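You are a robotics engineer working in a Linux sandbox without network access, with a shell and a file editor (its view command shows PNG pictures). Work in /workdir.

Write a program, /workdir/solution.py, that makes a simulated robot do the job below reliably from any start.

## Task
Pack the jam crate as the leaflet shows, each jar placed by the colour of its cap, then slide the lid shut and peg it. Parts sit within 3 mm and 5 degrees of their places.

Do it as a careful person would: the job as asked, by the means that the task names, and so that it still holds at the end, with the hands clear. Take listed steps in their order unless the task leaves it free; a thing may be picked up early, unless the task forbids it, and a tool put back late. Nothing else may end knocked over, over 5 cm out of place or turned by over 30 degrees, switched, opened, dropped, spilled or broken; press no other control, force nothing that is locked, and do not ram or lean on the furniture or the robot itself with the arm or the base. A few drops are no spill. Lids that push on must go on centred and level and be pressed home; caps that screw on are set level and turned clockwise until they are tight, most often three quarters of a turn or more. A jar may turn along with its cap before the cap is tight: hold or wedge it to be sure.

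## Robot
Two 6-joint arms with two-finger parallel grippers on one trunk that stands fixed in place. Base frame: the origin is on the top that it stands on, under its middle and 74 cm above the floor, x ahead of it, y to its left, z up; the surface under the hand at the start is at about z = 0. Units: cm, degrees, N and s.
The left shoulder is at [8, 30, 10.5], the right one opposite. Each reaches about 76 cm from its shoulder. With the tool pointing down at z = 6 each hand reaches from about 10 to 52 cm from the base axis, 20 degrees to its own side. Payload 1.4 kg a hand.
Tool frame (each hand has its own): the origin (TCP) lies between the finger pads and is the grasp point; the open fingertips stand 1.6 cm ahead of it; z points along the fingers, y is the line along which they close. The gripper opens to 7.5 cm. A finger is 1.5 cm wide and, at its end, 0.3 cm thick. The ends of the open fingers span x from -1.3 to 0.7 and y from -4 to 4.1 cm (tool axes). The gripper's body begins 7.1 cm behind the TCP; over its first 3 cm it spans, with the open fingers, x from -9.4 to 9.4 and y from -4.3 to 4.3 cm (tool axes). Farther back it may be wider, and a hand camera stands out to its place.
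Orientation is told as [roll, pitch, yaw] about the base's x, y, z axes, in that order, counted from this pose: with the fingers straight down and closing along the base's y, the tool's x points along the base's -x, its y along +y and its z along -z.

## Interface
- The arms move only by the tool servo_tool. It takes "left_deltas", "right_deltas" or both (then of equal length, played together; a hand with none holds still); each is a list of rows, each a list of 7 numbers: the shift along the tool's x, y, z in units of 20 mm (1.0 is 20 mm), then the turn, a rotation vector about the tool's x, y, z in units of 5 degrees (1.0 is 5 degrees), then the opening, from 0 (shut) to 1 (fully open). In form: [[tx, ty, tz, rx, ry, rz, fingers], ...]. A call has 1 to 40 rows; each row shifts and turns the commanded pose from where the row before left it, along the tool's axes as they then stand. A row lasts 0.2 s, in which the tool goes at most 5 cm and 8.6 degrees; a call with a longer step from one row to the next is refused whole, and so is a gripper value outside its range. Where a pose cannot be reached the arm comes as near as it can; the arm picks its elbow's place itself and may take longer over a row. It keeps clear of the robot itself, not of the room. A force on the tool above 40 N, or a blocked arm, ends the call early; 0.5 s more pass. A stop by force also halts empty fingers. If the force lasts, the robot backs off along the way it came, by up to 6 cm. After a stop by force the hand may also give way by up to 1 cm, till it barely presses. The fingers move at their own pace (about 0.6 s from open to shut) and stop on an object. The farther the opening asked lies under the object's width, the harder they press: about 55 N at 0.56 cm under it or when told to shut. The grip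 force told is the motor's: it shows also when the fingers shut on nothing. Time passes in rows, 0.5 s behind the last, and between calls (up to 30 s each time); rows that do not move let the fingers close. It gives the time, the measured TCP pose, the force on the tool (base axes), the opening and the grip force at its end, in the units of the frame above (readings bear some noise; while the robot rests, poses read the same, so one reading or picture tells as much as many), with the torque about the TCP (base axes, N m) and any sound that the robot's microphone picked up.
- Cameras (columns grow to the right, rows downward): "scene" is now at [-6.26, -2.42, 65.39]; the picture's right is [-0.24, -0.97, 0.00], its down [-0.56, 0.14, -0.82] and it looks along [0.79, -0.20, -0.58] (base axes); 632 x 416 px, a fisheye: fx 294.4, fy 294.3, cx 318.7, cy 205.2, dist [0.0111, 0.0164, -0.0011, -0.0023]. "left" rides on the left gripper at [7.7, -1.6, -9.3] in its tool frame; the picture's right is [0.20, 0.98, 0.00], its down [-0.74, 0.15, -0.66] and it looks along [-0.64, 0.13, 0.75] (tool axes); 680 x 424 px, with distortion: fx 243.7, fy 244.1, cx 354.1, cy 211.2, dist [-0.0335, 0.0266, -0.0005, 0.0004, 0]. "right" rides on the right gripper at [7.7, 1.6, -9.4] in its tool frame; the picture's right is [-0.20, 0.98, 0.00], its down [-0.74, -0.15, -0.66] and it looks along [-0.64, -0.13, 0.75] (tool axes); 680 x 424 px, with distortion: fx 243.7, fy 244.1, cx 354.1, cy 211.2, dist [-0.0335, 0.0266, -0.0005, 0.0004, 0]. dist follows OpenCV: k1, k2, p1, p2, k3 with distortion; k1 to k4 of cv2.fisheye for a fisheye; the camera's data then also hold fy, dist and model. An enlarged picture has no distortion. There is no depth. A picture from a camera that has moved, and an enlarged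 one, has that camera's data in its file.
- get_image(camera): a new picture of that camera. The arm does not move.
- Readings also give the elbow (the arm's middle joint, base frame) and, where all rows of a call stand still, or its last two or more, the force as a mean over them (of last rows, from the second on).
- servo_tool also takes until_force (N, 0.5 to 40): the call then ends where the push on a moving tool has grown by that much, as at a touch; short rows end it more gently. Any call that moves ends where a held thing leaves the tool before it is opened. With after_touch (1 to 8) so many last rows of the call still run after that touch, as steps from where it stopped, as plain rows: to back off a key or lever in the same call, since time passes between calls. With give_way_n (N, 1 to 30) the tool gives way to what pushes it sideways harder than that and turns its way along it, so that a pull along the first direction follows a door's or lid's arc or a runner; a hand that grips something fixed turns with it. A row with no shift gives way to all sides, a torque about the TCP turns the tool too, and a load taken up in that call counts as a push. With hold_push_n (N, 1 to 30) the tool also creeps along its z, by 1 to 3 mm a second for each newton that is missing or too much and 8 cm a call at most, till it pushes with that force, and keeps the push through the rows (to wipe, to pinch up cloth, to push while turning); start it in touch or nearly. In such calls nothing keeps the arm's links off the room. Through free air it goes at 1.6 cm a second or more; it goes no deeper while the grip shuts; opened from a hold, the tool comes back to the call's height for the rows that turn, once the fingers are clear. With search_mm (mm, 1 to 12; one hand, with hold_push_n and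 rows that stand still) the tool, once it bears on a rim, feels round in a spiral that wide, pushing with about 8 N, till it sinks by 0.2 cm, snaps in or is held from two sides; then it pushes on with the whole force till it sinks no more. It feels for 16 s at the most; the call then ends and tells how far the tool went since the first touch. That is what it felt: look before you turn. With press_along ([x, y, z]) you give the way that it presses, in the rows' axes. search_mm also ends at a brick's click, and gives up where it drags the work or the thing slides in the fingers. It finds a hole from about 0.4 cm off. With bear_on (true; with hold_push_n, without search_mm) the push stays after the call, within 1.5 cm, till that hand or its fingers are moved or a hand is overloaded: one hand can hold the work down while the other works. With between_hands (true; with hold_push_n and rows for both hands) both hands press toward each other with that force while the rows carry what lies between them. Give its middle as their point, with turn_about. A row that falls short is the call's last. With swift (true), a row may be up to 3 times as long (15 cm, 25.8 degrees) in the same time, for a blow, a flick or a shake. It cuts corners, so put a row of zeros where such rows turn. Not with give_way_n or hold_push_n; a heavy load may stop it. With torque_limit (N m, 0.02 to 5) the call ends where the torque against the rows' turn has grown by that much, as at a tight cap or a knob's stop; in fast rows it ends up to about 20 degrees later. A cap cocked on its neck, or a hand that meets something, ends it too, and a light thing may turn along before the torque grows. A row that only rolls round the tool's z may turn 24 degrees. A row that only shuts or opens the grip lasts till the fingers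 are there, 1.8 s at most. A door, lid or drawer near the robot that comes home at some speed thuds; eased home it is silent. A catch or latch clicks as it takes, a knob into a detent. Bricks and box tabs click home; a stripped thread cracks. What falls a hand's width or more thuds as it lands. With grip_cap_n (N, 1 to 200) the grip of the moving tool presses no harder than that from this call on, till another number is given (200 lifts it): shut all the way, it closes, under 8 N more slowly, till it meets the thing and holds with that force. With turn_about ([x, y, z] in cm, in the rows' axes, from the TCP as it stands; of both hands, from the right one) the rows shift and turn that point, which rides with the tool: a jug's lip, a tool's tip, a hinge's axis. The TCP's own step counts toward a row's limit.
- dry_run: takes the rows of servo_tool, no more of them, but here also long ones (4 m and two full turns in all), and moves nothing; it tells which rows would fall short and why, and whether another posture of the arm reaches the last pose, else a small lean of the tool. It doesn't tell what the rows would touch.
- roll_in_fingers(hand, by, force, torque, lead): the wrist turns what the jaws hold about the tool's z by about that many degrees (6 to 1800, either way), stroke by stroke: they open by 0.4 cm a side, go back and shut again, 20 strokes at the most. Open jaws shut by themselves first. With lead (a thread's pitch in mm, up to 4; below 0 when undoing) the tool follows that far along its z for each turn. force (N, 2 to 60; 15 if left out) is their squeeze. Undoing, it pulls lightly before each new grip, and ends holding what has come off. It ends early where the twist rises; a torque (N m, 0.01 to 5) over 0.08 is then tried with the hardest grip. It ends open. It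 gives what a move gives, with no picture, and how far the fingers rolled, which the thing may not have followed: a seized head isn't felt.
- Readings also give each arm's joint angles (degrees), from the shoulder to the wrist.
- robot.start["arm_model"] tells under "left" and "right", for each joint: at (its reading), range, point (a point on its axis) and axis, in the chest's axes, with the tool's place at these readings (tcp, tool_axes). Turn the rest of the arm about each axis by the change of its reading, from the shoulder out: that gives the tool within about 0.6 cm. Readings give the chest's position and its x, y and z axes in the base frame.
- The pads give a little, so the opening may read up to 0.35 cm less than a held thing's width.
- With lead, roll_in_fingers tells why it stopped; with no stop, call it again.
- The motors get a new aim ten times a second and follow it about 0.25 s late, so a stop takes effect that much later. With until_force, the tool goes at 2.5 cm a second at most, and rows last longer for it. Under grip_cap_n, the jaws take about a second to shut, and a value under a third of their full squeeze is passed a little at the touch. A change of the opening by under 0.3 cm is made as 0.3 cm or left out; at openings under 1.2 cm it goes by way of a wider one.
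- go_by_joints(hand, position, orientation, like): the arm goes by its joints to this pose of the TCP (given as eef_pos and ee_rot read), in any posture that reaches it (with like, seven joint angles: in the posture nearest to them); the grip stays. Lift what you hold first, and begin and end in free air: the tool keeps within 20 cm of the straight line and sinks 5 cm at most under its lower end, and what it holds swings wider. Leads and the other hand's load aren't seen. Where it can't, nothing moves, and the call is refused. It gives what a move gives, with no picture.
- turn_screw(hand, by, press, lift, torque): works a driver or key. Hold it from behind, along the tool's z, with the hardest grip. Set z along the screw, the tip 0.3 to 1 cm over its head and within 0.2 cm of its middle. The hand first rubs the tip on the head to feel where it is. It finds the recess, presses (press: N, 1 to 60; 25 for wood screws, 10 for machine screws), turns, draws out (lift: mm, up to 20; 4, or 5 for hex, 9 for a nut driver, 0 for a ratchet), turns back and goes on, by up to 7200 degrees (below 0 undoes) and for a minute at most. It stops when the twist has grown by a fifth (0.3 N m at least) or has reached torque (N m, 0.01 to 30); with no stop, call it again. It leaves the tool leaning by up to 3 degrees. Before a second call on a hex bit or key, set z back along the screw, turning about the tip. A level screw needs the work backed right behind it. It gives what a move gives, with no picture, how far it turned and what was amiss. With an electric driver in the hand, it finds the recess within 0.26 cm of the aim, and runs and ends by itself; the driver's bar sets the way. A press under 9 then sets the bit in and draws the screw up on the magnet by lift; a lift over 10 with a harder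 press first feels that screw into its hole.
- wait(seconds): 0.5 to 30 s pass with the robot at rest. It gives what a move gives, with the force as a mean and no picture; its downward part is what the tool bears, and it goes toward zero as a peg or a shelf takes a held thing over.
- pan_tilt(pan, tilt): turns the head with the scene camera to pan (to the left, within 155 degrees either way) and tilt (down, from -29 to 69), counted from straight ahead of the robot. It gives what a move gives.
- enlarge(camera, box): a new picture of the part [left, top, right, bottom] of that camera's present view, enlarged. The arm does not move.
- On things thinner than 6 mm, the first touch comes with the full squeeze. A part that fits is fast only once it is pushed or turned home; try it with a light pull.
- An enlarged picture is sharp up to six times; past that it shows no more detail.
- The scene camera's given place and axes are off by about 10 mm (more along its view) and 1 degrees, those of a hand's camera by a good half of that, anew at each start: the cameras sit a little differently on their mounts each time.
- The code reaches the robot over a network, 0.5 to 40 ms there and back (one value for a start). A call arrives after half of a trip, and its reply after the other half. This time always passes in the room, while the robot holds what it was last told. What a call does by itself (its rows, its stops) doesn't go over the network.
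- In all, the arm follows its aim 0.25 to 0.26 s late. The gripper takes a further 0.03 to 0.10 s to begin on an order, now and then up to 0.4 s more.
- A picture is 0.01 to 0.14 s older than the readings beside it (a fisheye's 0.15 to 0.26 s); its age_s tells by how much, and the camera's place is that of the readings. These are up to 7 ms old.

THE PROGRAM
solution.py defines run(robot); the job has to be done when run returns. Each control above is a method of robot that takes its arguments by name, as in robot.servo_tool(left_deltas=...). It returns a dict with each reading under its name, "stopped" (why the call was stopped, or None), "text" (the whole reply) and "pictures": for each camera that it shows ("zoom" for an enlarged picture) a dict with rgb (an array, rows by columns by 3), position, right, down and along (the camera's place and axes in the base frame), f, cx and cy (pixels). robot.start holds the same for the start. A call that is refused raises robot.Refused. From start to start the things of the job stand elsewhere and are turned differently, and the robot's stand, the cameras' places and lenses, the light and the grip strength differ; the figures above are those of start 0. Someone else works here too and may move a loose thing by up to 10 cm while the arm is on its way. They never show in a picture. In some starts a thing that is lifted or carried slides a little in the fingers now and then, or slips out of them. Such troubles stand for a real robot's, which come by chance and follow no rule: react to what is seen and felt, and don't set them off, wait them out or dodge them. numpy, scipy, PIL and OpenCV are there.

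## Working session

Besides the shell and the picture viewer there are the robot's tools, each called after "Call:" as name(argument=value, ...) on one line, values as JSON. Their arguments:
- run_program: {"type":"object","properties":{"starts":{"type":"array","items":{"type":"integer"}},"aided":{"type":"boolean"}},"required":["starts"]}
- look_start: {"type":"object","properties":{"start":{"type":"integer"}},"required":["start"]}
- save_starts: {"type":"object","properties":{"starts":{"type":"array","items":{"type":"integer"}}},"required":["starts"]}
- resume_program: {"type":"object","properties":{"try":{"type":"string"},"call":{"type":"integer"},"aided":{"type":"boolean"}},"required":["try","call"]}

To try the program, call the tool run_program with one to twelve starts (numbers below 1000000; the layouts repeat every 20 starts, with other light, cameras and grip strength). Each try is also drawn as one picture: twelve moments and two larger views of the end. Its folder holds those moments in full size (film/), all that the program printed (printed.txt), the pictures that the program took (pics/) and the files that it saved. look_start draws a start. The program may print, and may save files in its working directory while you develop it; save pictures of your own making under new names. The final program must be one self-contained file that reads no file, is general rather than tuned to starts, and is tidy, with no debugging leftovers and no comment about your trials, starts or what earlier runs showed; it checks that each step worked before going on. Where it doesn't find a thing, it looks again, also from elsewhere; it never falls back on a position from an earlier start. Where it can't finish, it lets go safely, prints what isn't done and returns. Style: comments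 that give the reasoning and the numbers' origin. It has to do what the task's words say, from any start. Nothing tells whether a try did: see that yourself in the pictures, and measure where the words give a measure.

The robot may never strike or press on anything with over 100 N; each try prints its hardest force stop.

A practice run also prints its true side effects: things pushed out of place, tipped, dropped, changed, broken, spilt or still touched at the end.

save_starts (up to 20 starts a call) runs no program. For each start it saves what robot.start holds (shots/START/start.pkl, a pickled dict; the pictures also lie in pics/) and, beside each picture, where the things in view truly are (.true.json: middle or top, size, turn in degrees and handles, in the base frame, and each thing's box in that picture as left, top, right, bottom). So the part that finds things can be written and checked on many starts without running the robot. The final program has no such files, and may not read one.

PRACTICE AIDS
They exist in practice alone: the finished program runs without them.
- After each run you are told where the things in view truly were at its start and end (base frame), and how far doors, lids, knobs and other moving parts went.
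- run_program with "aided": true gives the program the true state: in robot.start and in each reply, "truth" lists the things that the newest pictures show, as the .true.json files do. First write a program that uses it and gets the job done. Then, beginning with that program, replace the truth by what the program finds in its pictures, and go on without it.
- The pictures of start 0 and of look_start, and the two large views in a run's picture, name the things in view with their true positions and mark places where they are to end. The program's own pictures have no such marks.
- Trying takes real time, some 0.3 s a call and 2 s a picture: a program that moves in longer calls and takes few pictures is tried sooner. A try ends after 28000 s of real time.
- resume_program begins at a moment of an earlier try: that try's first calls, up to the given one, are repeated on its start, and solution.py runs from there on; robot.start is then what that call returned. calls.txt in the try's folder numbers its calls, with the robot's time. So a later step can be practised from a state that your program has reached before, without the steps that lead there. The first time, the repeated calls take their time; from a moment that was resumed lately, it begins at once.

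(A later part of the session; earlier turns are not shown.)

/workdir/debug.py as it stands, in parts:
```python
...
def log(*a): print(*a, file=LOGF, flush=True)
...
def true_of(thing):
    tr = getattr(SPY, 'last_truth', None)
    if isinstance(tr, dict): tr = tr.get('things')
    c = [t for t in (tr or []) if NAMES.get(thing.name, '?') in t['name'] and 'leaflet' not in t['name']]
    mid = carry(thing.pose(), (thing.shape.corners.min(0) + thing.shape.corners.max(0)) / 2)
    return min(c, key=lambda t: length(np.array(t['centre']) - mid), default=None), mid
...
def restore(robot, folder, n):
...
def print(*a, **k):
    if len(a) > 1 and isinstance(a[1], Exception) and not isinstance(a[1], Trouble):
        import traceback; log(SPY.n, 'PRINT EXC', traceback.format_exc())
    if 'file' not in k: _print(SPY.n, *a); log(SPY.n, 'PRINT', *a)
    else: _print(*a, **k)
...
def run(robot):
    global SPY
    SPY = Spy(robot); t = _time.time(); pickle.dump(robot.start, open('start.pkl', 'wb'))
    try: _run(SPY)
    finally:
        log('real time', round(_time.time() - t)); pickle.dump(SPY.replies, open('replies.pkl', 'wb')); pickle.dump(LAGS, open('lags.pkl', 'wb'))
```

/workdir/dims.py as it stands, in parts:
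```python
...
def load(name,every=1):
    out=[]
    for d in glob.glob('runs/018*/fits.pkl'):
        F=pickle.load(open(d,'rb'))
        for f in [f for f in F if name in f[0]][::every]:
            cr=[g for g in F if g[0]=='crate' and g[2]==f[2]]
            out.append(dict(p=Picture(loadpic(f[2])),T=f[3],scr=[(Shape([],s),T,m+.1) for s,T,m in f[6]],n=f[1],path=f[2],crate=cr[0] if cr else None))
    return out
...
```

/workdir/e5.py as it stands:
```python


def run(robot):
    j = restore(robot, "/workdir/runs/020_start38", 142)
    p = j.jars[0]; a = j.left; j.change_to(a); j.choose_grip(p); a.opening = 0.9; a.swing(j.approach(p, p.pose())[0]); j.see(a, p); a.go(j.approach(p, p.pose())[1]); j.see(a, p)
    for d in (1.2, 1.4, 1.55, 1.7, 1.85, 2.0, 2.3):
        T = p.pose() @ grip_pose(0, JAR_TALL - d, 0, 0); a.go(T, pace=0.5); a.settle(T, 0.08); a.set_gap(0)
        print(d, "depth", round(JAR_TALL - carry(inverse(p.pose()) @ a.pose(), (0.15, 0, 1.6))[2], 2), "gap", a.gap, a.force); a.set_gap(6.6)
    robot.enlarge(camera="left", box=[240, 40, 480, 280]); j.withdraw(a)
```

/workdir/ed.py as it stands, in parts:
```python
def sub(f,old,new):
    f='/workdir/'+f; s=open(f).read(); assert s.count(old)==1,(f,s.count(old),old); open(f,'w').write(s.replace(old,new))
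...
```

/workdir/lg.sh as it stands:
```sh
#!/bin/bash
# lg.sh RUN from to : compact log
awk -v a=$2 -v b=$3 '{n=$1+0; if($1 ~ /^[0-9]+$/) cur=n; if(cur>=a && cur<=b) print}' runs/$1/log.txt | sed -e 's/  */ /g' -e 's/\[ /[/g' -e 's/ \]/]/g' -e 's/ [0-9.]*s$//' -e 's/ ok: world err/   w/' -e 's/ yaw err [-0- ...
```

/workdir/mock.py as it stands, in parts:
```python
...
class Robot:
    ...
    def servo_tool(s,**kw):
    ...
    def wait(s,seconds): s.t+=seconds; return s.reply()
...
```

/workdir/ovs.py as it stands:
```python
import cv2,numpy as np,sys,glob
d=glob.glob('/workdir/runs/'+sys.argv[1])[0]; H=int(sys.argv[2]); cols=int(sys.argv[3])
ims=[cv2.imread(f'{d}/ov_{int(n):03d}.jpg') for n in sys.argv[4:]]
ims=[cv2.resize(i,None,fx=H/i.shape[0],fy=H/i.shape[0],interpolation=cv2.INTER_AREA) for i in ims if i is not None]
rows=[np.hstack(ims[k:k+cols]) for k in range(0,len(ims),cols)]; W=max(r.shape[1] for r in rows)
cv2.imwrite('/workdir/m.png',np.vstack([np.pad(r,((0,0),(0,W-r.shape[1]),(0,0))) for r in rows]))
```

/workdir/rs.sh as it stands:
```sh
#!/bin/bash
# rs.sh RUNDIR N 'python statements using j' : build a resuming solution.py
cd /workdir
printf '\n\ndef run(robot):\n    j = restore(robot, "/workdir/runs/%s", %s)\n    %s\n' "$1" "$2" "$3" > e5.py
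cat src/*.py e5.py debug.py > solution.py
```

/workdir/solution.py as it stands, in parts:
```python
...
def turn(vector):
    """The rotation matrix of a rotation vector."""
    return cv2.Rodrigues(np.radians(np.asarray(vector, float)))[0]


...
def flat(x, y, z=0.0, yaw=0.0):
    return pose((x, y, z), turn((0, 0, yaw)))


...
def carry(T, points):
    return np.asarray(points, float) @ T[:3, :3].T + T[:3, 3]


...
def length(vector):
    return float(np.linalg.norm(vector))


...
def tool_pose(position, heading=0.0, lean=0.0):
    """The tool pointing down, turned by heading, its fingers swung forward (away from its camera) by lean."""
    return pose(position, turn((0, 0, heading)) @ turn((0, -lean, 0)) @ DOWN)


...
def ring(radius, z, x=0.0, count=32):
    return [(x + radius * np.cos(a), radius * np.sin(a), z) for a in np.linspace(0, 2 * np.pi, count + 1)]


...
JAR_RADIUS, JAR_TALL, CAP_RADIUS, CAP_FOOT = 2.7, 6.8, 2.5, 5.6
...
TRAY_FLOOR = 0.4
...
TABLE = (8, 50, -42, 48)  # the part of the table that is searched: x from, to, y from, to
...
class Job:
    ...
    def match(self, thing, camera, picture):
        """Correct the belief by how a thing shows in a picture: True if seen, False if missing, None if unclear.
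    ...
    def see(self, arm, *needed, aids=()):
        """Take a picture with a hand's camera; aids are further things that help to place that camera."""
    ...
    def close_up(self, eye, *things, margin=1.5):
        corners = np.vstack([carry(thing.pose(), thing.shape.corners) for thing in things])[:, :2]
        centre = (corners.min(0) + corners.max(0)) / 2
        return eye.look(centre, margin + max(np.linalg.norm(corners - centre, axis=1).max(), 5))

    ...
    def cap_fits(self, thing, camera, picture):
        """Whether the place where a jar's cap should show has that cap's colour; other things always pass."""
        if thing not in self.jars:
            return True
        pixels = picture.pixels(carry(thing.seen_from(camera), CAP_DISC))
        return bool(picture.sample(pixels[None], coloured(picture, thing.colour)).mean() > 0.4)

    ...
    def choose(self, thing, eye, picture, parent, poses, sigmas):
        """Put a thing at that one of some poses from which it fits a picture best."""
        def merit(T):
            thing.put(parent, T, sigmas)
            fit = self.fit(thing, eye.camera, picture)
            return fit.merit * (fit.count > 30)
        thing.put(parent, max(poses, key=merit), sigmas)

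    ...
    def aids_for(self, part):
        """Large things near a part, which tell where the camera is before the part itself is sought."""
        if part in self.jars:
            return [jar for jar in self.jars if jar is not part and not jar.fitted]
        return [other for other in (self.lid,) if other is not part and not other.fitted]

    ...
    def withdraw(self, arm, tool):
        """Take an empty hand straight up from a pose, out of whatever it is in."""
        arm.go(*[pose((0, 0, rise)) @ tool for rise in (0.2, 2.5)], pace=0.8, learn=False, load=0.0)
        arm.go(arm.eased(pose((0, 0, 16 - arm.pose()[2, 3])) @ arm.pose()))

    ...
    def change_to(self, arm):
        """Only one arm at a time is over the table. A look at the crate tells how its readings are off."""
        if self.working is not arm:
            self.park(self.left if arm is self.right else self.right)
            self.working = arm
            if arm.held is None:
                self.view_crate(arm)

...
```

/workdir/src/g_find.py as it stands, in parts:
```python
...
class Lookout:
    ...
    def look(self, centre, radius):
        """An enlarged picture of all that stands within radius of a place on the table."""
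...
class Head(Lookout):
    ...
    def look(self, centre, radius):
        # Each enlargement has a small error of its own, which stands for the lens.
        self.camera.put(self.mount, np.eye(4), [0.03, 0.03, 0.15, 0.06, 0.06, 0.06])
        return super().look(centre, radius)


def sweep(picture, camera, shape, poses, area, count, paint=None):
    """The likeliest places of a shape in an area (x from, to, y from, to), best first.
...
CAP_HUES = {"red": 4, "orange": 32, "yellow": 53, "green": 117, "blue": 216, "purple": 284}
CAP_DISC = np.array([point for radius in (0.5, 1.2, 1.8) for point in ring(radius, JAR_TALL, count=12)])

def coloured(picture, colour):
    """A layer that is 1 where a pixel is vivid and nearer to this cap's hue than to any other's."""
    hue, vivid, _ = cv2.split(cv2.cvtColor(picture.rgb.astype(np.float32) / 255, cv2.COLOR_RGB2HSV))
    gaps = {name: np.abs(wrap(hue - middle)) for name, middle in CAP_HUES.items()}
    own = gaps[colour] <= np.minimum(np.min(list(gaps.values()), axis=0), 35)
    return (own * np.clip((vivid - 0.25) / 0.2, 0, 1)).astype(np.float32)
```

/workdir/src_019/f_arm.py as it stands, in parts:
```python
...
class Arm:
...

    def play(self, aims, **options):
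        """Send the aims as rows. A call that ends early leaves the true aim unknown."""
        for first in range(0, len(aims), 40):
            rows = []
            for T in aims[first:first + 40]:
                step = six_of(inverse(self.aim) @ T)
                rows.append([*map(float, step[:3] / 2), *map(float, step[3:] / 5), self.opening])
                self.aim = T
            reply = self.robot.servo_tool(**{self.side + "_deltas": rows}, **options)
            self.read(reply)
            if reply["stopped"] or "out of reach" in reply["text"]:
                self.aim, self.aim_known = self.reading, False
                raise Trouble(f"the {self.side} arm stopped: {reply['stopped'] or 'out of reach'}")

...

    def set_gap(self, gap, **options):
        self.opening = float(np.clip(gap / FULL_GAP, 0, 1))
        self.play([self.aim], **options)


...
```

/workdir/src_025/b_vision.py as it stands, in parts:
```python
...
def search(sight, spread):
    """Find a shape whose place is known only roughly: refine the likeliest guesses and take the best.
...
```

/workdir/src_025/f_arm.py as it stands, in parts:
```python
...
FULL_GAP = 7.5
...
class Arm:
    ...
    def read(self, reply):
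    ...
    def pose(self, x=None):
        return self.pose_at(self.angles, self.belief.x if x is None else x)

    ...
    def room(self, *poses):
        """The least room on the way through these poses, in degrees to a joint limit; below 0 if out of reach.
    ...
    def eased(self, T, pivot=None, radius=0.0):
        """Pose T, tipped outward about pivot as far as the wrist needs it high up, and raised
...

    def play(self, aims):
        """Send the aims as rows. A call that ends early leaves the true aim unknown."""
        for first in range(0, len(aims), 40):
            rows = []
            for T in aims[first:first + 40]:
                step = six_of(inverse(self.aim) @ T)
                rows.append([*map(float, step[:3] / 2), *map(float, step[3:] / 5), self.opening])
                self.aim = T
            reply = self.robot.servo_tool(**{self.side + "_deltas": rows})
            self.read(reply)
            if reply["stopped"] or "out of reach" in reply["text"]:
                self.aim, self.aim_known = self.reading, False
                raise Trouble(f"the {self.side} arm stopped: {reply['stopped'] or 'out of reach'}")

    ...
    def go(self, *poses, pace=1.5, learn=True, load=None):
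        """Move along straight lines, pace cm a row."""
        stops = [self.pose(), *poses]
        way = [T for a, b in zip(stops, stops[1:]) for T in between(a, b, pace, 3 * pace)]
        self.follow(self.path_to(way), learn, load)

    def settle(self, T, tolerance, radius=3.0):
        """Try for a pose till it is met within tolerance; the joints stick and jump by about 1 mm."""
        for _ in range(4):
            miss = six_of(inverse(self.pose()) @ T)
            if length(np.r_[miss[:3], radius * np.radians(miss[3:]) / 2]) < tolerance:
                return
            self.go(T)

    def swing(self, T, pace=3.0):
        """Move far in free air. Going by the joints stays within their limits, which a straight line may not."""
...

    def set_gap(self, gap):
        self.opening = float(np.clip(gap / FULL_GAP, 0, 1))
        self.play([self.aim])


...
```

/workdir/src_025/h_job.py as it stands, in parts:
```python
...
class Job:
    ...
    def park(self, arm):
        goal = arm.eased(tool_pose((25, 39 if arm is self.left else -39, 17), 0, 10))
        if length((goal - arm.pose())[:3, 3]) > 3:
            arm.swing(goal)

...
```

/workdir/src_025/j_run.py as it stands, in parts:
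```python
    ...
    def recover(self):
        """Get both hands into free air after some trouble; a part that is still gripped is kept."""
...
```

View /workdir/m.png

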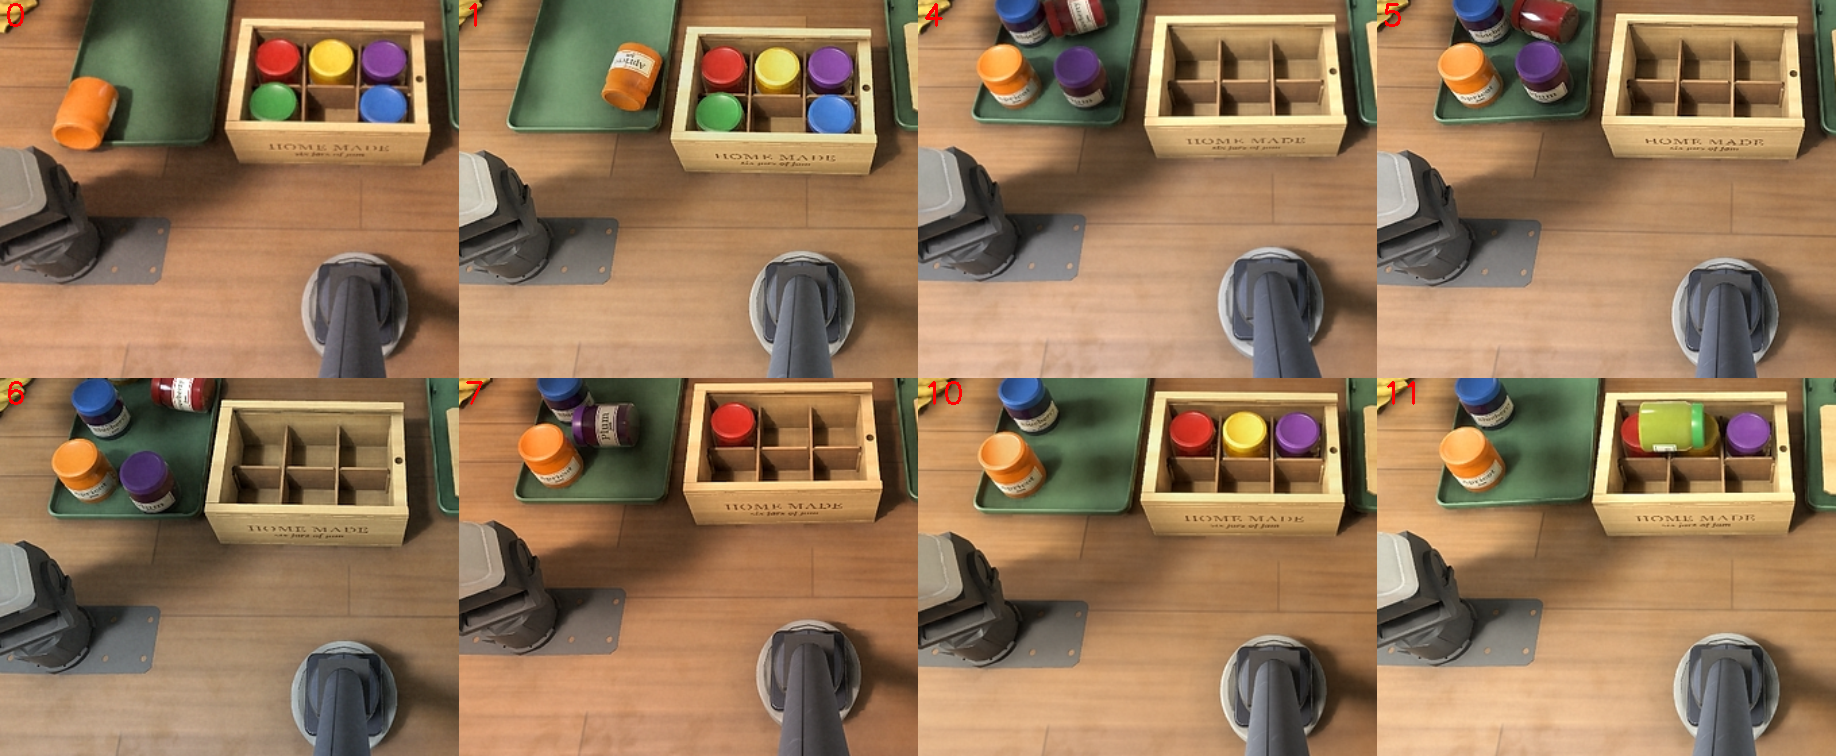

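```bash
cd /workdir && cp -r src src_026 && cat ed.py && python3 - <<'E'
from ed import *
sub('src/f_arm.py','''    def play(self, aims):
''','''    def play(self, aims, **options):
''')
sub('src/f_arm.py','''reply = self.robot.servo_tool(**{self.side + "_deltas": rows})''','''reply = self.robot.servo_tool(**{self.side + "_deltas": rows}, **options)''')
sub('src/f_arm.py','''    def set_gap(self, gap):
        self.opening = float(np.clip(gap / FULL_GAP, 0, 1))
        self.play([self.aim])''','''    def set_gap(self, gap, **options):
        self.opening = float(np.clip(gap / FULL_GAP, 0, 1))
        self.play([self.aim], **options)''')
sub('src/g_find.py','''CAP_DISC = np.array([point for radius in (0.5, 1.2, 1.8) for point in ring(radius, JAR_TALL, count=12)])''','''# Points within a cap, which have its colour from whichever side it is seen.
CAP_DISC = np.array([point for radius in (0.5, 1.2, 1.8) for point in ring(radius, JAR_TALL - 0.3, count=12)])''')
E
cat > x1.py <<'E'


LYING = pose((-JAR_TALL / 2, 0, JAR_RADIUS + TRAY_FLOOR), turn((0, 90, 0)))
def find_lying(self, jar, eye):
    overview = eye.overview()
    paint = coloured(overview, jar.colour), CAP_DISC
    t = _time.time()
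    poses = sweep(overview, eye.camera.pose(), jar.shape, [flat(0, 0, 0, yaw) @ LYING for yaw in range(0, 360, 12)], TABLE, 4, paint)
    log('sweep', _time.time() - t, [(carry(T, (0, 0, 3.4)), T[:3, 2]) for T in poses])
    sig = [0.4, 0.8, 0.8, 6, 6, 0.01]
    self.choose(jar, eye, overview, None, poses, sig)
    picture = self.close_up(eye, jar, margin=4)
    self.choose(jar, eye, picture, None, [jar.rest, jar.rest @ pose((0, 0, JAR_TALL), turn((180, 0, 0)))], sig)
    self.cap_fits(jar, eye.camera, picture)
    return self.match(jar, eye.camera, picture)

def stand_up(self, jar, force, along=0.4, dip=0.6):
    arm = self.left
    self.change_to(arm)
    def grip(spin):
        T = jar.pose()
        heading = np.degrees(np.arctan2(-T[1, 2], -T[0, 2])) + spin
        return tool_pose(carry(T, (0, 0, JAR_TALL - along)) - [0, 0, dip], heading, 0) @ pose((-0.15, 0, -1.6))
    spin = max((0, 180), key=lambda s: min(arm.room(grip(s), pose((0, 0, 5)) @ grip(s)), 5))
    log('spin', spin)
    arm.opening = 6.4 / FULL_GAP
    arm.swing(arm.eased(pose((0, 0, 11)) @ grip(spin)))
    self.see(arm, jar, aids=self.aids_for(jar))
    arm.go(arm.eased(pose((0, 0, 5)) @ grip(spin)))
    self.see(arm, jar)
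    arm.go(grip(spin), pace=0.8)
    arm.settle(grip(spin), 0.15)
    self.see(arm, jar)
    arm.set_gap(0, grip_cap_n=force)
    arm.robot.wait(seconds=1.0)
    T, tool = jar.pose(), arm.pose()
    side = np.cross(T[:3, 2], (0, 0, 1)); side /= length(side)
    edge = T[:3, 3] - JAR_RADIUS * np.cross(side, T[:3, 2])
    cap = carry(T, (0, 0, JAR_TALL - 0.6)) - edge
    for angles in (range(10, 31, 10), range(40, 61, 10), range(70, 91, 10)):
        arm.go(*[pose(turn(a * side) @ cap - cap) @ tool for a in angles], pace=0.5, learn=False)
        arm.look(); t, _ = true_of(jar); log('TRUE', t and (t['centre'], t.get('tilt')), arm.gap)
        self.close_up(self.head, jar, margin=4)
    arm.set_gap(6.4, grip_cap_n=200)
    self.withdraw(arm, arm.pose())
    arm.look(); t, _ = true_of(jar); log('TRUE', t and (t['centre'], t.get('tilt')), arm.gap)
E
cat > rx.sh <<'E'
#!/bin/bash
cd /workdir
printf '\n\ndef run(robot):\n    j = restore(robot, "/workdir/runs/%s", %s)\n    %s\n' "$1" "$2" "$3" > e5.py
cat src/*.py x1.py e5.py debug.py > solution.py
E
chmod +x rx.sh; ./rx.sh 026_start5 181 'j.recover(); j.park(j.right); j.park(j.left); j.working=None; jar=j.jars[0]; log(find_lying(j, jar, j.head)); stand_up(j, jar, 3)'
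```

```text
def sub(f,old,new):
    f='/workdir/'+f; s=open(f).read(); assert s.count(old)==1,(f,s.count(old),old); open(f,'w').write(s.replace(old,new))
def cut(f,start,end,new):
    """replace from start up to (not including) end"""
    f='/workdir/'+f; s=open(f).read(); i=s.index(start); j=len(s) if end is None else s.index(end,i+1); open(f,'w').write(s[:i]+new+s[j:])
```

Call:
resume_program(try="026_start5", call=181, aided=true)

```text
start 5: the program crashed; ended at 334 s after 18 calls; force stops 0; side effects: strawberry jam jar is still touched; picture: runs/027_start5/film.png
truly, at the start (base frame, cm): jam crate middle [34.7, 3.5, 4.5], turned -95.0 degrees; long divider middle [44.0, -25.0, 3.0], turned -90.0 degrees; short divider middle [38.5, -18.2, 3.0], turned -90.0 degrees; short divider middle [38.5, -31.8, 3.0], turned -90.0 degrees; strawberry jam jar middle [34.7, 22.4, 3.8], turned -120.0 degrees; quince jam jar middle [42.8, 31.9, 3.8], turned -106.0 degrees; plum jam jar middle [25.9, 21.7, 3.8], turned -92.0 degrees; gooseberry jam jar middle [43.5, 23.1, 3.8], turned -78.0 degrees; apricot jam jar middle [25.2, 30.5, 3.8], turned -64.0 degrees; blueberry jam jar middle [34.0, 31.2, 3.8], turned -50.0 degrees; sliding lid middle [28.0, -22.8, 3.0], turned -90.0 degrees; lid peg middle [27.5, -35.8, 2.3], turned -90.0 degrees; green tray middle [34.4, 26.8, 0.8], turned -85.0 degrees; green tray middle [33.5, -25.0, 1.1], turned -90.0 degrees; yellow t-shirt middle [43.7, 53.6, 3.4], its own corners (two of the hem, then the upper outer ends) [[43.7, 46.7, 0.2], [43.7, 52.4, 0.1], [53.0, 56.5, 0.1], [35.5, 47.7, 0.5]], the middle of its top edge [44.2, 62.7, 0.2], 21% lying open; jam crate leaflet middle [60.0, 6.0, 13.3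], turned -90.0 degrees
truly, at the end (base frame, cm): jam crate middle [24.1, 2.7, 4.5], turned -89.0 degrees; long divider middle [24.1, 2.8, 3.2], turned -89.0 degrees; short divider middle [24.0, 5.9, 3.2], turned -179.0 degrees; short divider middle [24.1, -0.3, 3.2], turned -179.0 degrees; strawberry jam jar middle [34.1, 23.4, 3.1], turned 164.0 degrees; quince jam jar middle [42.8, 31.9, 3.8], turned -106.0 degrees; plum jam jar middle [25.7, 21.9, 3.8], turned -91.0 degrees; gooseberry jam jar middle [43.5, 23.1, 3.8], turned -78.0 degrees; apricot jam jar middle [25.2, 30.5, 3.8], turned -64.0 degrees; blueberry jam jar middle [34.0, 31.2, 3.8], turned -50.0 degrees; sliding lid middle [28.0, -22.7, 3.0], turned -90.0 degrees; lid peg middle [27.5, -35.8, 2.3], turned -90.0 degrees; green tray middle [34.4, 26.8, 0.8], turned -85.0 degrees; green tray middle [33.5, -25.0, 1.1], turned -90.0 degrees; yellow t-shirt middle [43.7, 53.6, 3.4], its own corners (two of the hem, then the upper outer ends) [[43.7, 46.7, 0.2], [43.7, 52.4, 0.1], [53.0, 56.5, 0.1], [35.5, 47.7, 0.5]], the middle of its top edge [44.2, 62.7, 0.2], 21% lying open; jam crate leaflet middle [60.0, 6.0, 13.3], turned -90.0 degrees
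Traceback (most recent call last):
  File "solution.py", line 1990, in run
    try: _run(SPY)
         ~~~~^^^^^
  File "solution.py", line 1870, in run
    j.recover(); j.park(j.right); j.park(j.left); j.working=None; jar=j.jars[0]; log(find_lying(j, jar, j.head)); stand_up(j, jar, 3)
                                                                                                                  ~~~~~~~~^^^^^^^^^^^
  File "solution.py", line 1860, in stand_up
    arm.go(*[pose(turn(a * side) @ cap - cap) @ tool for a in angles], pace=0.5, learn=False)
    ~~~~~~^^^^^^^^^^^^^^^^^^^^^^^^^^^^^^^^^^^^^^^^^^^^^^^^^^^^^^^^^^^^^^^^^^^^^^^^^^^^^^^^^^^
  File "solution.py", line 1965, in _g
    _go(self, *poses, **k); T = self.pose(); W = poses[-1]
    ~~~^^^^^^^^^^^^^^^^^^^
  File "solution.py", line 863, in go
    self.follow(self.path_to(way), learn, load)
    ~~~~~~~~~~~^^^^^^^^^^^^^^^^^^^^^^^^^^^^^^^^
  File "solution.py", line 836, in follow
    self.play(aims)
    ~~~~~~~~~^^^^^^
  File "solution.py", line 809, in play
    raise Trouble(f"the {self.side} arm stopped: {reply['stopped'] or 'out of reach'}")
<run_path>.Trouble: the left arm stopped: stopped in row 4 (left hand): the held thing left the tool; the commanded pose is now the measured one
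```

```bash
cd /workdir && ./lg.sh 027_start5 0 999 | cut -c1-260; python3 ovs.py 027_start5 420 3 $(ls runs/027_start5/ov_* | sed 's/.*ov_//;s/.jpg//')
```

```text
 0 fit fingers share 0.99 n 84 odd 9.9 shift [0.63 -0.12 0.97 0.23 0.34 -0.06]
 0 fit fingers share 0.99 n 100 odd 3.1 shift [0.64 -0.41 -0.6 -0.19 -0.07 -0.04]
 181 t=0 > recover
sweep 4.383512735366821 [(array([34. , 23.31, 3.1]), array([0.31, 0.95, 0.])), (array([34. , 23.31, 3.1]), array([0.1 , 0.99, 0.])), (array([32.8 , 23.91, 3.1]), array([0
 185 fit red jar share 0.97 n 34 odd 1.9 shift [0.11 0.02 -0.03 -3.29 -7.54 0.]
 185 fit red jar share 0.94 n 34 odd 3.6 shift [0.33 0.44 0.16 7.11 -6.89 0.01]
 185 fit red jar share 0.73 n 32 odd 1.3 shift [0.32 0.08 0.23 -3.86 -2.91 -0.]
 185 fit red jar share 0.98 n 34 odd 6.6 shift [-0.03 -0.52 -0.09 -13.42 -6.76 -0.]
 186 fit red jar share 0.93 n 166 odd 2.1 shift [0.58 -0.2 0.29 -0.24 -1.41 0.]
 186 fit red jar share 0.56 n 277 odd 5.6 shift [-0.83 -0.82 0.71 0.67 -3.97 0.]
186 cap red jar 0.97
 186 fit red jar share 0.93 n 166 odd 2.1 shift [0.58 -0.2 0.29 -0.24 -1.41 0.]
   w [-0.42 -0.36 -0.12] in crate [-20.88 10.58 2.95] true [-20.82 10.66 3.1] tilt 90
True
 186 t=302 > view_crate left
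 188 fit crate share 0.97 n 712 odd 0.9 shift [0.02 -0.02 -0.01 -0. -0.11 -0.07]
   w [-0.78 -0.21 -0.] 
 189 fit crate share 0.88 n 433 odd 1.0 shift [0.96 1.05 0.46 1.34 -1.81 2.11]
 189 fit crate share 0.88 n 432 odd 0.6 shift [0.96 1.05 0.46 1.34 -1.81 2.11] LOOSE
   w [-0.8 -0.22 -0.] 
spin 0
 191 fit purple jar share 0.88 n 57 odd 4.2 shift [-0.02 0.61 0.02 0.12 -0.95 -0.02]
   w [-0.38 -0.42 -0.07] in crate [-18.96 2.03 3.72] true [-19.17 1.93 3.8] tilt 0
 191 fit yellow jar share 0.93 n 94 odd 7.7 shift [0.1 -0.23 -0.36 0.08 0.53 -0.46]
   w [-0.49 -0.42 -0.07] in crate [-29.01 19. 3.69] true [-28.87 19.21 3.8] tilt 0
 191 fit green jar share 0.83 n 121 odd 6.9 shift [0.06 0.04 -0.25 0.39 0.63 -0.02]
   w [-0.55 -0.39 -0.09] in crate [-20.24 19.65 3.66] true [-20.06 19.75 3.8] tilt 0
 191 fit blue jar share 0.93 n 132 odd 5.8 shift [0.02 -0.12 -0.17 0.01 -0.07 -0.05]
   w [-0.49 -0.36 -0.05] in crate [-28.35 10.2 3.72] true [-28.32 10.4 3.8] tilt 0
 191 fit orange jar share 0.88 n 162 odd 6.9 shift [-0.04 -0.17 -0.08 0.03 0.1 0.06]
   w [-0.52 -0.27 -0.02] in crate [-27.71 1.38 3.77] true [-27.78 1.59 3.8] tilt 0
 191 fit red jar share 0.83 n 92 odd 2.8 shift [-0.12 -0.01 -0.03 0.28 0.34 -0.01]
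   w [-0.5 -0.38 -0.1] in crate [-20.81 10.6 2.97] true [-20.82 10.66 3.1] tilt 90
 192 go left [34.78 26.08 9.06] miss [0.09 0.04 -0.11] [0.11 0.02 -0.21] F [1.5 -1. 3.2] gap 6.39
 193 fit red jar share 0.88 n 110 odd 4.0 shift [-0.08 0.03 -0.03 -0.05 0.53 -0.01]
   w [-0.51 -0.4 -0.1] in crate [-20.8 10.59 2.97] true [-20.82 10.66 3.1] tilt 90
 194 go left [34.78 26.07 4.05] miss [-0.23 0.08 -0.] [0.19 0.3 -0.14] F [-0.2 -0.6 1.8] gap 6.39
 195 go left [34.78 26.07 4.05] miss [-0.05 0.06 -0.02] [0.23 0.08 -0.14] F [-2. 0.3 0.4] gap 6.39
 196 fit red jar share 0.87 n 125 odd 1.6 shift [-0.08 0.02 -0.01 0.16 0.21 -0.01]
   w [-0.51 -0.4 -0.09] in crate [-20.8 10.59 2.99] true [-20.82 10.66 3.1] tilt 90
199 STOPPED stopped in row 4 (left hand): the held thing left the tool; the commanded pose is now the measured one
real time 52
```

View /workdir/m.png

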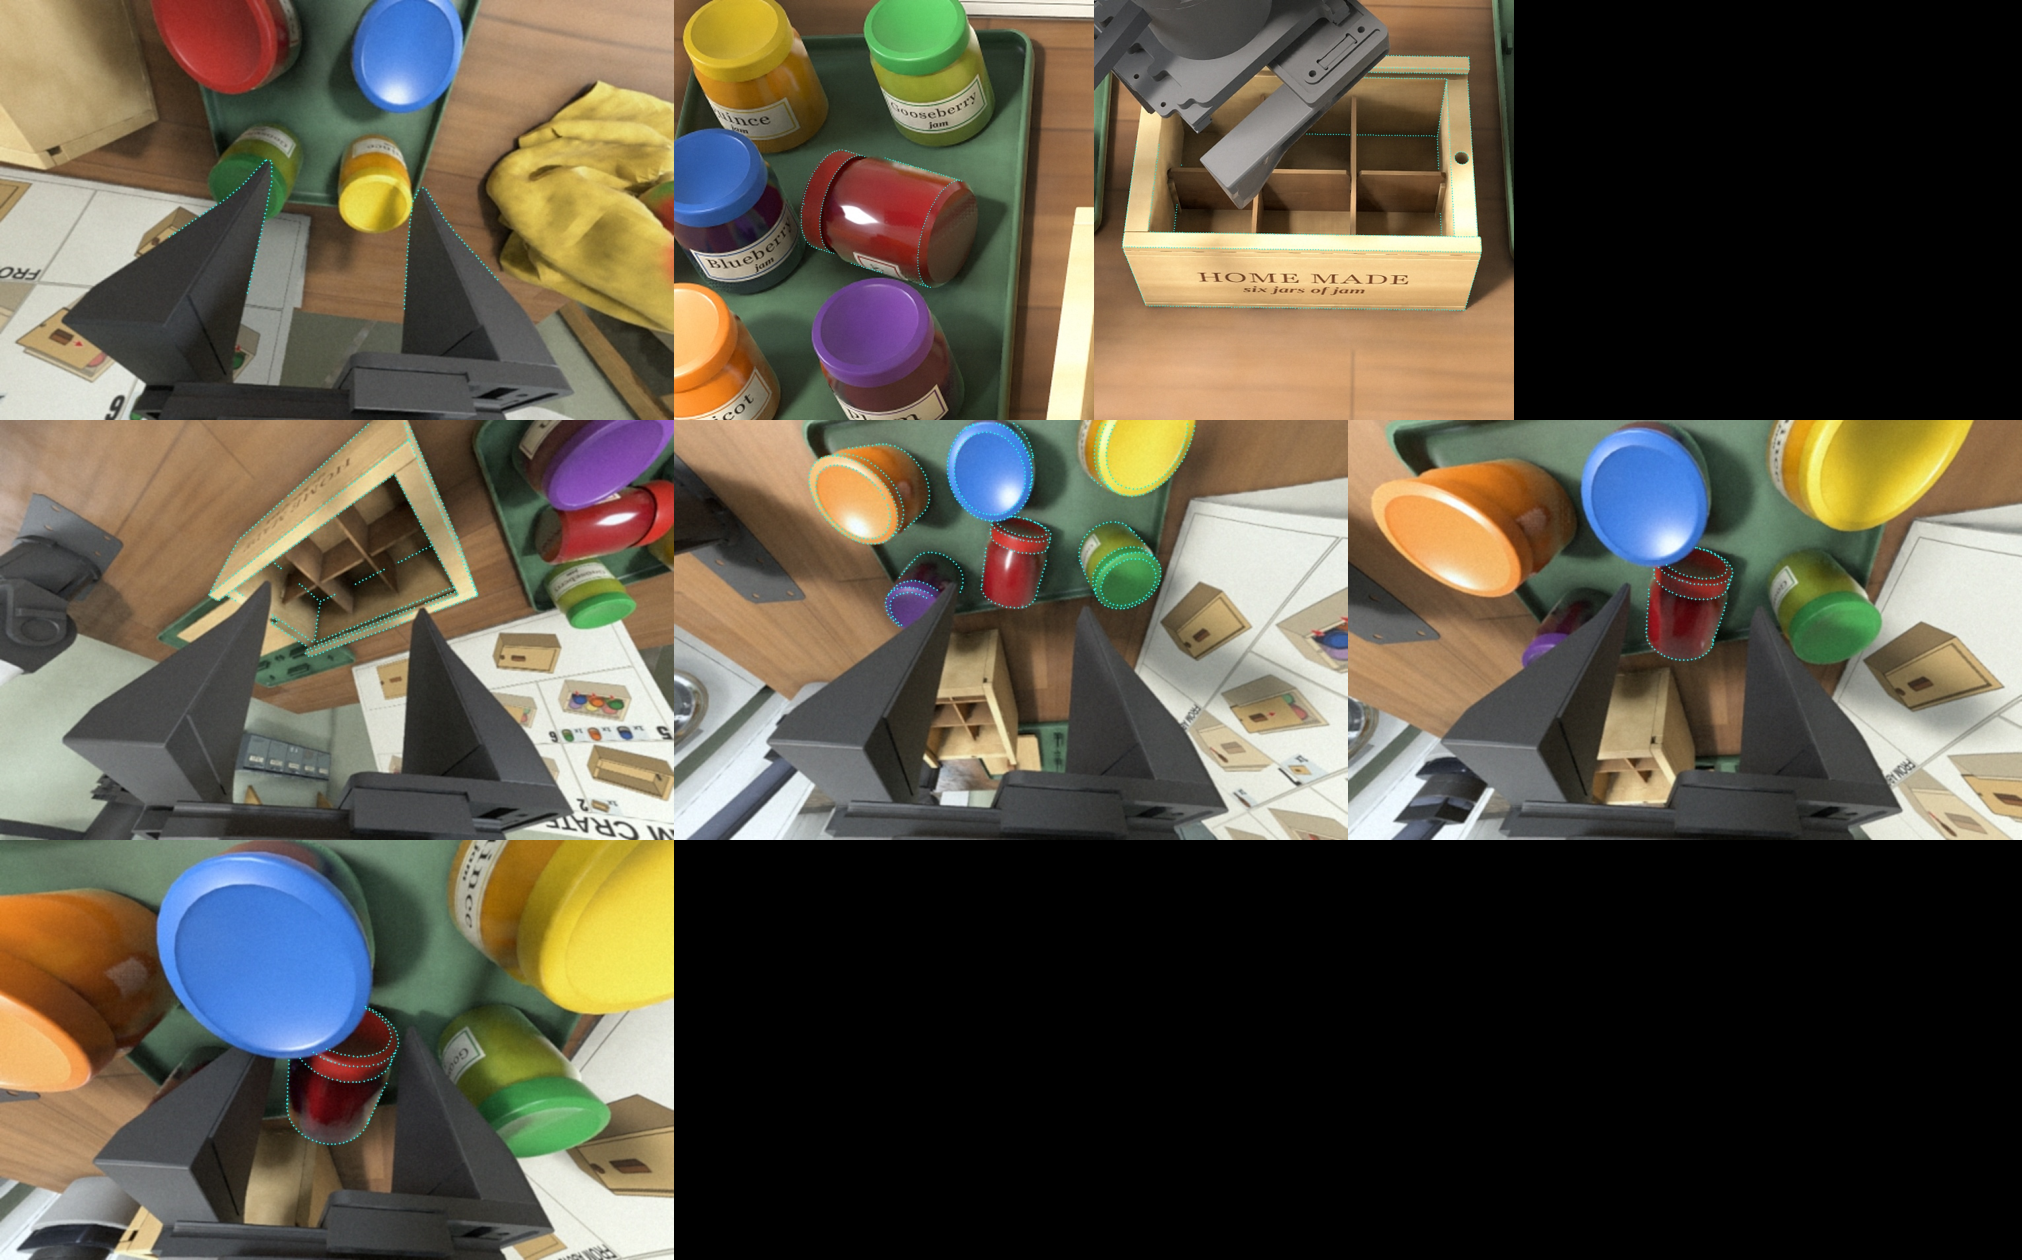

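```bash
cd /workdir && python3 - <<'E'
import pickle
R=pickle.load(open('runs/027_start5/replies.pkl','rb'))
for n,r in R[-4:]: print(n,{k:r.get(k) for k in('time','left_finger_gap','left_finger_force','left_force','left_eef_pos')})
E
python3 - <<'E'
s=open('/workdir/x1.py').read()
s=s.replace("arm.robot.wait(seconds=1.0)","r=arm.robot.wait(seconds=1.0); log('GRIP', force, r['left_finger_gap'], r['left_finger_force'])")
s+='''
def trials(j, jar, *cases):
    for c in cases:
        j.recover(); j.park(j.right); j.park(j.left); j.working=None
        t, _ = (j.close_up(j.head, j.jar_tray), true_of(jar))[1]
        log('CASE', c, t['centre'], t.get('tilt'))
        if (t.get('tilt') or 0) < 20: return
        log(find_lying(j, jar, j.head))
        try: stand_up(j, jar, *c)
        except Trouble as e: log('TRUE trouble', e); j.left.set_gap(6.4, grip_cap_n=200)
'''
open('/workdir/x1.py','w').write(s)
E
./rx.sh 026_start5 181 'j.jars[0].rest=flat(34,23); trials(j, j.jars[0], (5,0.4,1.0), (8,0.4,1.0), (12,0.4,1.0))'
```

```text
get_image {'time': None, 'left_finger_gap': None, 'left_finger_force': None, 'left_force': None, 'left_eef_pos': None}
servo_tool {'time': 330.3, 'left_finger_gap': 5.08, 'left_finger_force': 6.1, 'left_force': [-2.5, 1.9, -0.3], 'left_eef_pos': [35.33, 26.55, 4.24]}
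wait {'time': 331.8, 'left_finger_gap': 5.08, 'left_finger_force': 5.2, 'left_force': [-2.4, 0.4, -0.6], 'left_eef_pos': [35.34, 26.55, 4.25]}
servo_tool {'time': 333.5, 'left_finger_gap': 4.9, 'left_finger_force': 6.9, 'left_force': [0.8, -1.0, -0.3], 'left_eef_pos': [34.92, 25.96, 5.01]}
```

Call:
resume_program(try="026_start5", call=181, aided=true)

```text
start 5: the program crashed; ended at 302 s after 4 calls; force stops 0; side effects: none; picture: runs/028_start5/film.png
truly, at the start (base frame, cm): jam crate middle [34.7, 3.5, 4.5], turned -95.0 degrees; long divider middle [44.0, -25.0, 3.0], turned -90.0 degrees; short divider middle [38.5, -18.2, 3.0], turned -90.0 degrees; short divider middle [38.5, -31.8, 3.0], turned -90.0 degrees; strawberry jam jar middle [34.7, 22.4, 3.8], turned -120.0 degrees; quince jam jar middle [42.8, 31.9, 3.8], turned -106.0 degrees; plum jam jar middle [25.9, 21.7, 3.8], turned -92.0 degrees; gooseberry jam jar middle [43.5, 23.1, 3.8], turned -78.0 degrees; apricot jam jar middle [25.2, 30.5, 3.8], turned -64.0 degrees; blueberry jam jar middle [34.0, 31.2, 3.8], turned -50.0 degrees; sliding lid middle [28.0, -22.8, 3.0], turned -90.0 degrees; lid peg middle [27.5, -35.8, 2.3], turned -90.0 degrees; green tray middle [34.4, 26.8, 0.8], turned -85.0 degrees; green tray middle [33.5, -25.0, 1.1], turned -90.0 degrees; yellow t-shirt middle [43.7, 53.6, 3.4], its own corners (two of the hem, then the upper outer ends) [[43.7, 46.7, 0.2], [43.7, 52.4, 0.1], [53.0, 56.5, 0.1], [35.5, 47.7, 0.5]], the middle of its top edge [44.2, 62.7, 0.2], 21% lying open; jam crate leaflet middle [60.0, 6.0, 13.3], turned -90.0 degrees
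truly, at the end (base frame, cm): jam crate middle [24.1, 2.7, 4.5], turned -89.0 degrees; long divider middle [24.1, 2.8, 3.2], turned -89.0 degrees; short divider middle [24.0, 5.9, 3.2], turned -179.0 degrees; short divider middle [24.1, -0.3, 3.2], turned -179.0 degrees; strawberry jam jar middle [34.4, 23.7, 3.1], turned 162.0 degrees; quince jam jar middle [42.8, 31.9, 3.8], turned -106.0 degrees; plum jam jar middle [25.7, 21.9, 3.8], turned -91.0 degrees; gooseberry jam jar middle [43.5, 23.1, 3.8], turned -78.0 degrees; apricot jam jar middle [25.2, 30.5, 3.8], turned -64.0 degrees; blueberry jam jar middle [34.0, 31.2, 3.8], turned -50.0 degrees; sliding lid middle [28.0, -22.7, 3.0], turned -90.0 degrees; lid peg middle [27.5, -35.8, 2.3], turned -90.0 degrees; green tray middle [34.4, 26.8, 0.8], turned -85.0 degrees; green tray middle [33.5, -25.0, 1.1], turned -90.0 degrees; yellow t-shirt middle [43.7, 53.6, 3.4], its own corners (two of the hem, then the upper outer ends) [[43.7, 46.7, 0.2], [43.7, 52.4, 0.1], [53.0, 56.5, 0.1], [35.5, 47.7, 0.5]], the middle of its top edge [44.2, 62.7, 0.2], 21% lying open
Traceback (most recent call last):
  File "solution.py", line 2000, in run
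    try: _run(SPY)
         ~~~~^^^^^
  File "solution.py", line 1880, in run
    j.jars[0].rest=flat(34,23); trials(j, j.jars[0], (5,0.4,1.0), (8,0.4,1.0), (12,0.4,1.0))
                                ~~~~~~^^^^^^^^^^^^^^^^^^^^^^^^^^^^^^^^^^^^^^^^^^^^^^^^^^^^^^
  File "solution.py", line 1870, in trials
    t, _ = (j.close_up(j.head, j.jar_tray), true_of(jar))[1]
                                            ~~~~~~~^^^^^
  File "solution.py", line 1906, in true_of
    mid = carry(thing.pose(), (thing.shape.corners.min(0) + thing.shape.corners.max(0)) / 2)
                ~~~~~~~~~~^^
  File "solution.py", line 610, in pose
    T = self.rest @ nudge(x[self.own])
        ~~~~~~~~~~^~~~~~~~~~~~~~~~~~~~
ValueError: matmul: Input operand 0 does not have enough dimensions (has 0, gufunc core with signature (n?,k),(k,m?)->(n?,m?) requires 1)
```

```bash
cd /workdir && grep -h 'TRUE\|GRIP\|CASE\|STOPPED' runs/028_start5/log.txt | cut -c1-200
```

```text
(no output)
```

```bash
cd /workdir && sed -i 's/j.recover(); j.park(j.right); j.park(j.left); j.working=None$/j.recover(); j.park(j.right); j.park(j.left); j.working=None; jar.rest = flat(34, 23)/' x1.py && ./rx.sh 026_start5 181 'trials(j, j.jars[0], (5,0.4,1.0), (8,0.4,1.0), (12,0.4,1.0))'
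```

```text
(no output)
```

Call:
resume_program(try="026_start5", call=181, aided=true)

```text
start 5: the program ran to its end; ended at 432 s after 83 calls; force stops 0; side effects: none; picture: runs/029_start5/film.png
truly, at the start (base frame, cm): jam crate middle [34.7, 3.5, 4.5], turned -95.0 degrees; long divider middle [44.0, -25.0, 3.0], turned -90.0 degrees; short divider middle [38.5, -18.2, 3.0], turned -90.0 degrees; short divider middle [38.5, -31.8, 3.0], turned -90.0 degrees; strawberry jam jar middle [34.7, 22.4, 3.8], turned -120.0 degrees; quince jam jar middle [42.8, 31.9, 3.8], turned -106.0 degrees; plum jam jar middle [25.9, 21.7, 3.8], turned -92.0 degrees; gooseberry jam jar middle [43.5, 23.1, 3.8], turned -78.0 degrees; apricot jam jar middle [25.2, 30.5, 3.8], turned -64.0 degrees; blueberry jam jar middle [34.0, 31.2, 3.8], turned -50.0 degrees; sliding lid middle [28.0, -22.8, 3.0], turned -90.0 degrees; lid peg middle [27.5, -35.8, 2.3], turned -90.0 degrees; green tray middle [34.4, 26.8, 0.8], turned -85.0 degrees; green tray middle [33.5, -25.0, 1.1], turned -90.0 degrees; yellow t-shirt middle [43.7, 53.6, 3.4], its own corners (two of the hem, then the upper outer ends) [[43.7, 46.7, 0.2], [43.7, 52.4, 0.1], [53.0, 56.5, 0.1], [35.5, 47.7, 0.5]], the middle of its top edge [44.2, 62.7, 0.2], 21% lying open; jam crate leaflet middle [60.0, 6.0, 13.3], turned -90.0 degrees
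truly, at the end (base frame, cm): jam crate middle [20.7, -2.5, 4.5], turned -101.0 degrees; long divider middle [20.7, -2.4, 3.2], turned -101.0 degrees; short divider middle [21.3, 0.6, 3.2], turned 169.0 degrees; short divider middle [20.1, -5.5, 3.2], turned 169.0 degrees; strawberry jam jar middle [29.4, 9.5, 3.4], turned -163.0 degrees; quince jam jar middle [42.8, 31.9, 3.8], turned -106.0 degrees; plum jam jar middle [25.7, 21.9, 3.8], turned -91.0 degrees; gooseberry jam jar middle [43.5, 23.1, 3.8], turned -78.0 degrees; apricot jam jar middle [25.2, 30.5, 3.8], turned -64.0 degrees; blueberry jam jar middle [34.0, 31.2, 3.8], turned -50.0 degrees; sliding lid middle [27.2, -25.8, 3.0], turned -84.0 degrees; lid peg middle [28.0, -38.8, 2.3], turned -84.0 degrees; green tray middle [32.9, -27.5, 1.1], turned -84.0 degrees; green tray middle [34.4, 26.8, 0.8], turned -85.0 degrees; jam crate leaflet middle [60.0, 6.0, 13.3], turned -90.0 degrees
```

```bash
cd /workdir && grep -h 'TRUE\|GRIP\|CASE\|STOPPED' runs/029_start5/log.txt | cut -c1-200
```

```text
CASE (5, 0.4, 1.0) [34.4, 23.7, 3.1] 90
GRIP 5 5.27 3.6
200 STOPPED stopped in row 7 (left hand): the held thing left the tool; the commanded pose is now the measured one
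TRUE trouble the left arm stopped: stopped in row 7 (left hand): the held thing left the tool; the commanded pose is now the measured one
CASE (8, 0.4, 1.0) [34.1, 22.7, 3.0] 90
GRIP 8 5.27 8.2
TRUE ([33.1, 20.7, 5.2], 86) 5.27
TRUE ([32.2, 17.4, 6.4], 86) 5.27
TRUE ([31.4, 14.6, 6.0], 88) 5.27
TRUE ([31.5, 14.9, 3.4], 75) 6.35
CASE (12, 0.4, 1.0) [31.5, 14.9, 3.4] 75
GRIP 12 5.12 12.7
TRUE ([30.9, 13.7, 4.1], 31) 4.93
TRUE ([29.9, 11.1, 4.0], 22) 4.9
TRUE ([29.4, 9.5, 3.4], 1) 4.9
TRUE ([29.4, 9.5, 3.4], 0) 6.39
```

```bash
cd /workdir; grep -n 'STOPPED\|PRINT' runs/026_start9/log.txt | cut -c1-140 | head -30; python3 - <<'E'
import re,glob,numpy as np
# miss of the first move to the grip
M=[]
for f in glob.glob('/workdir/runs/02[45]_*/log.txt'):
    L=open(f).read().split('\n'); 
    for i,l in enumerate(L):
        if '> grasp' in l:
            gs=[]
            for m in L[i+1:]:
                if '> lift' in m or '> line_up' in m or 'PRINT' in m or '> seat' in m or '> slide' in m: break
                if ' go ' in m: gs.append(m)
            if len(gs)>1:
                v=np.array(re.search(r'miss \[([^\]]*)\]',gs[1]).group(1).split(),float); M.append((np.linalg.norm(v),v[2],l.split('grasp')[1],f.split('/')[-2]))
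M.sort(reverse=True); print(len(M),M[:8])
E
```

```text
1:0 PRINT scenario 9
357:163 PRINT forced bring
360:167 PRINT Trouble: forced drop
503:227 PRINT forced bring
506:231 PRINT Trouble: forced drop
627:288 PRINT Trouble: the yellow jar does not come free
693:316 PRINT forced bring
696:320 PRINT Trouble: forced drop
817:374 PRINT forced bring
819:378 PRINT Trouble: forced drop
872:402 STOPPED stopped in row 1 (left hand): the force on the tool passed its limit at 51 N (the readings are from after the stop); the com
873:402 PRINT Trouble: the left arm stopped: stopped in row 1 (left hand): the force on the tool passed its limit at 51 N (the readings are 
926:428 STOPPED stopped in row 1 (left hand): the force on the tool passed its limit at 54 N (the readings are from after the stop); the com
927:428 PRINT Trouble: the left arm stopped: stopped in row 1 (left hand): the force on the tool passed its limit at 54 N (the readings are 
980:454 STOPPED stopped in row 1 (left hand): the force on the tool passed its limit at 53 N (the readings are from after the stop); the com
981:454 PRINT Trouble: the left arm stopped: stopped in row 1 (left hand): the force on the tool passed its limit at 53 N (the readings are 
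1094:508 PRINT forced bring
1097:512 PRINT Trouble: forced drop
1198:561 PRINT forced bring
1201:565 PRINT Trouble: forced drop
1540:705 PRINT The crate is packed, shut and pegged.
262 [(np.float64(0.4618441295502196), np.float64(0.25), ' long divider', '024_start58'), (np.float64(0.40422765862815474), np.float64(0.27), ' second short divider', '024_start48'), (np.float64(0.35171010790137947), np.float64(-0.3), ' orange jar', '024_start56'), (np.float64(0.3398529093593286), np.float64(-0.31), ' purple jar', '025_start72'), (np.float64(0.33630343441600474), np.float64(-0.31), ' blue jar', '025_start65'), (np.float64(0.33541019662496846), np.float64(-0.33), ' purple jar', '024_start55'), (np.float64(0.33), np.float64(0.32), ' long divider', '024_start54'), (np.float64(0.3209361307176242), np.float64(-0.09), ' orange jar', '024_start55')]
```

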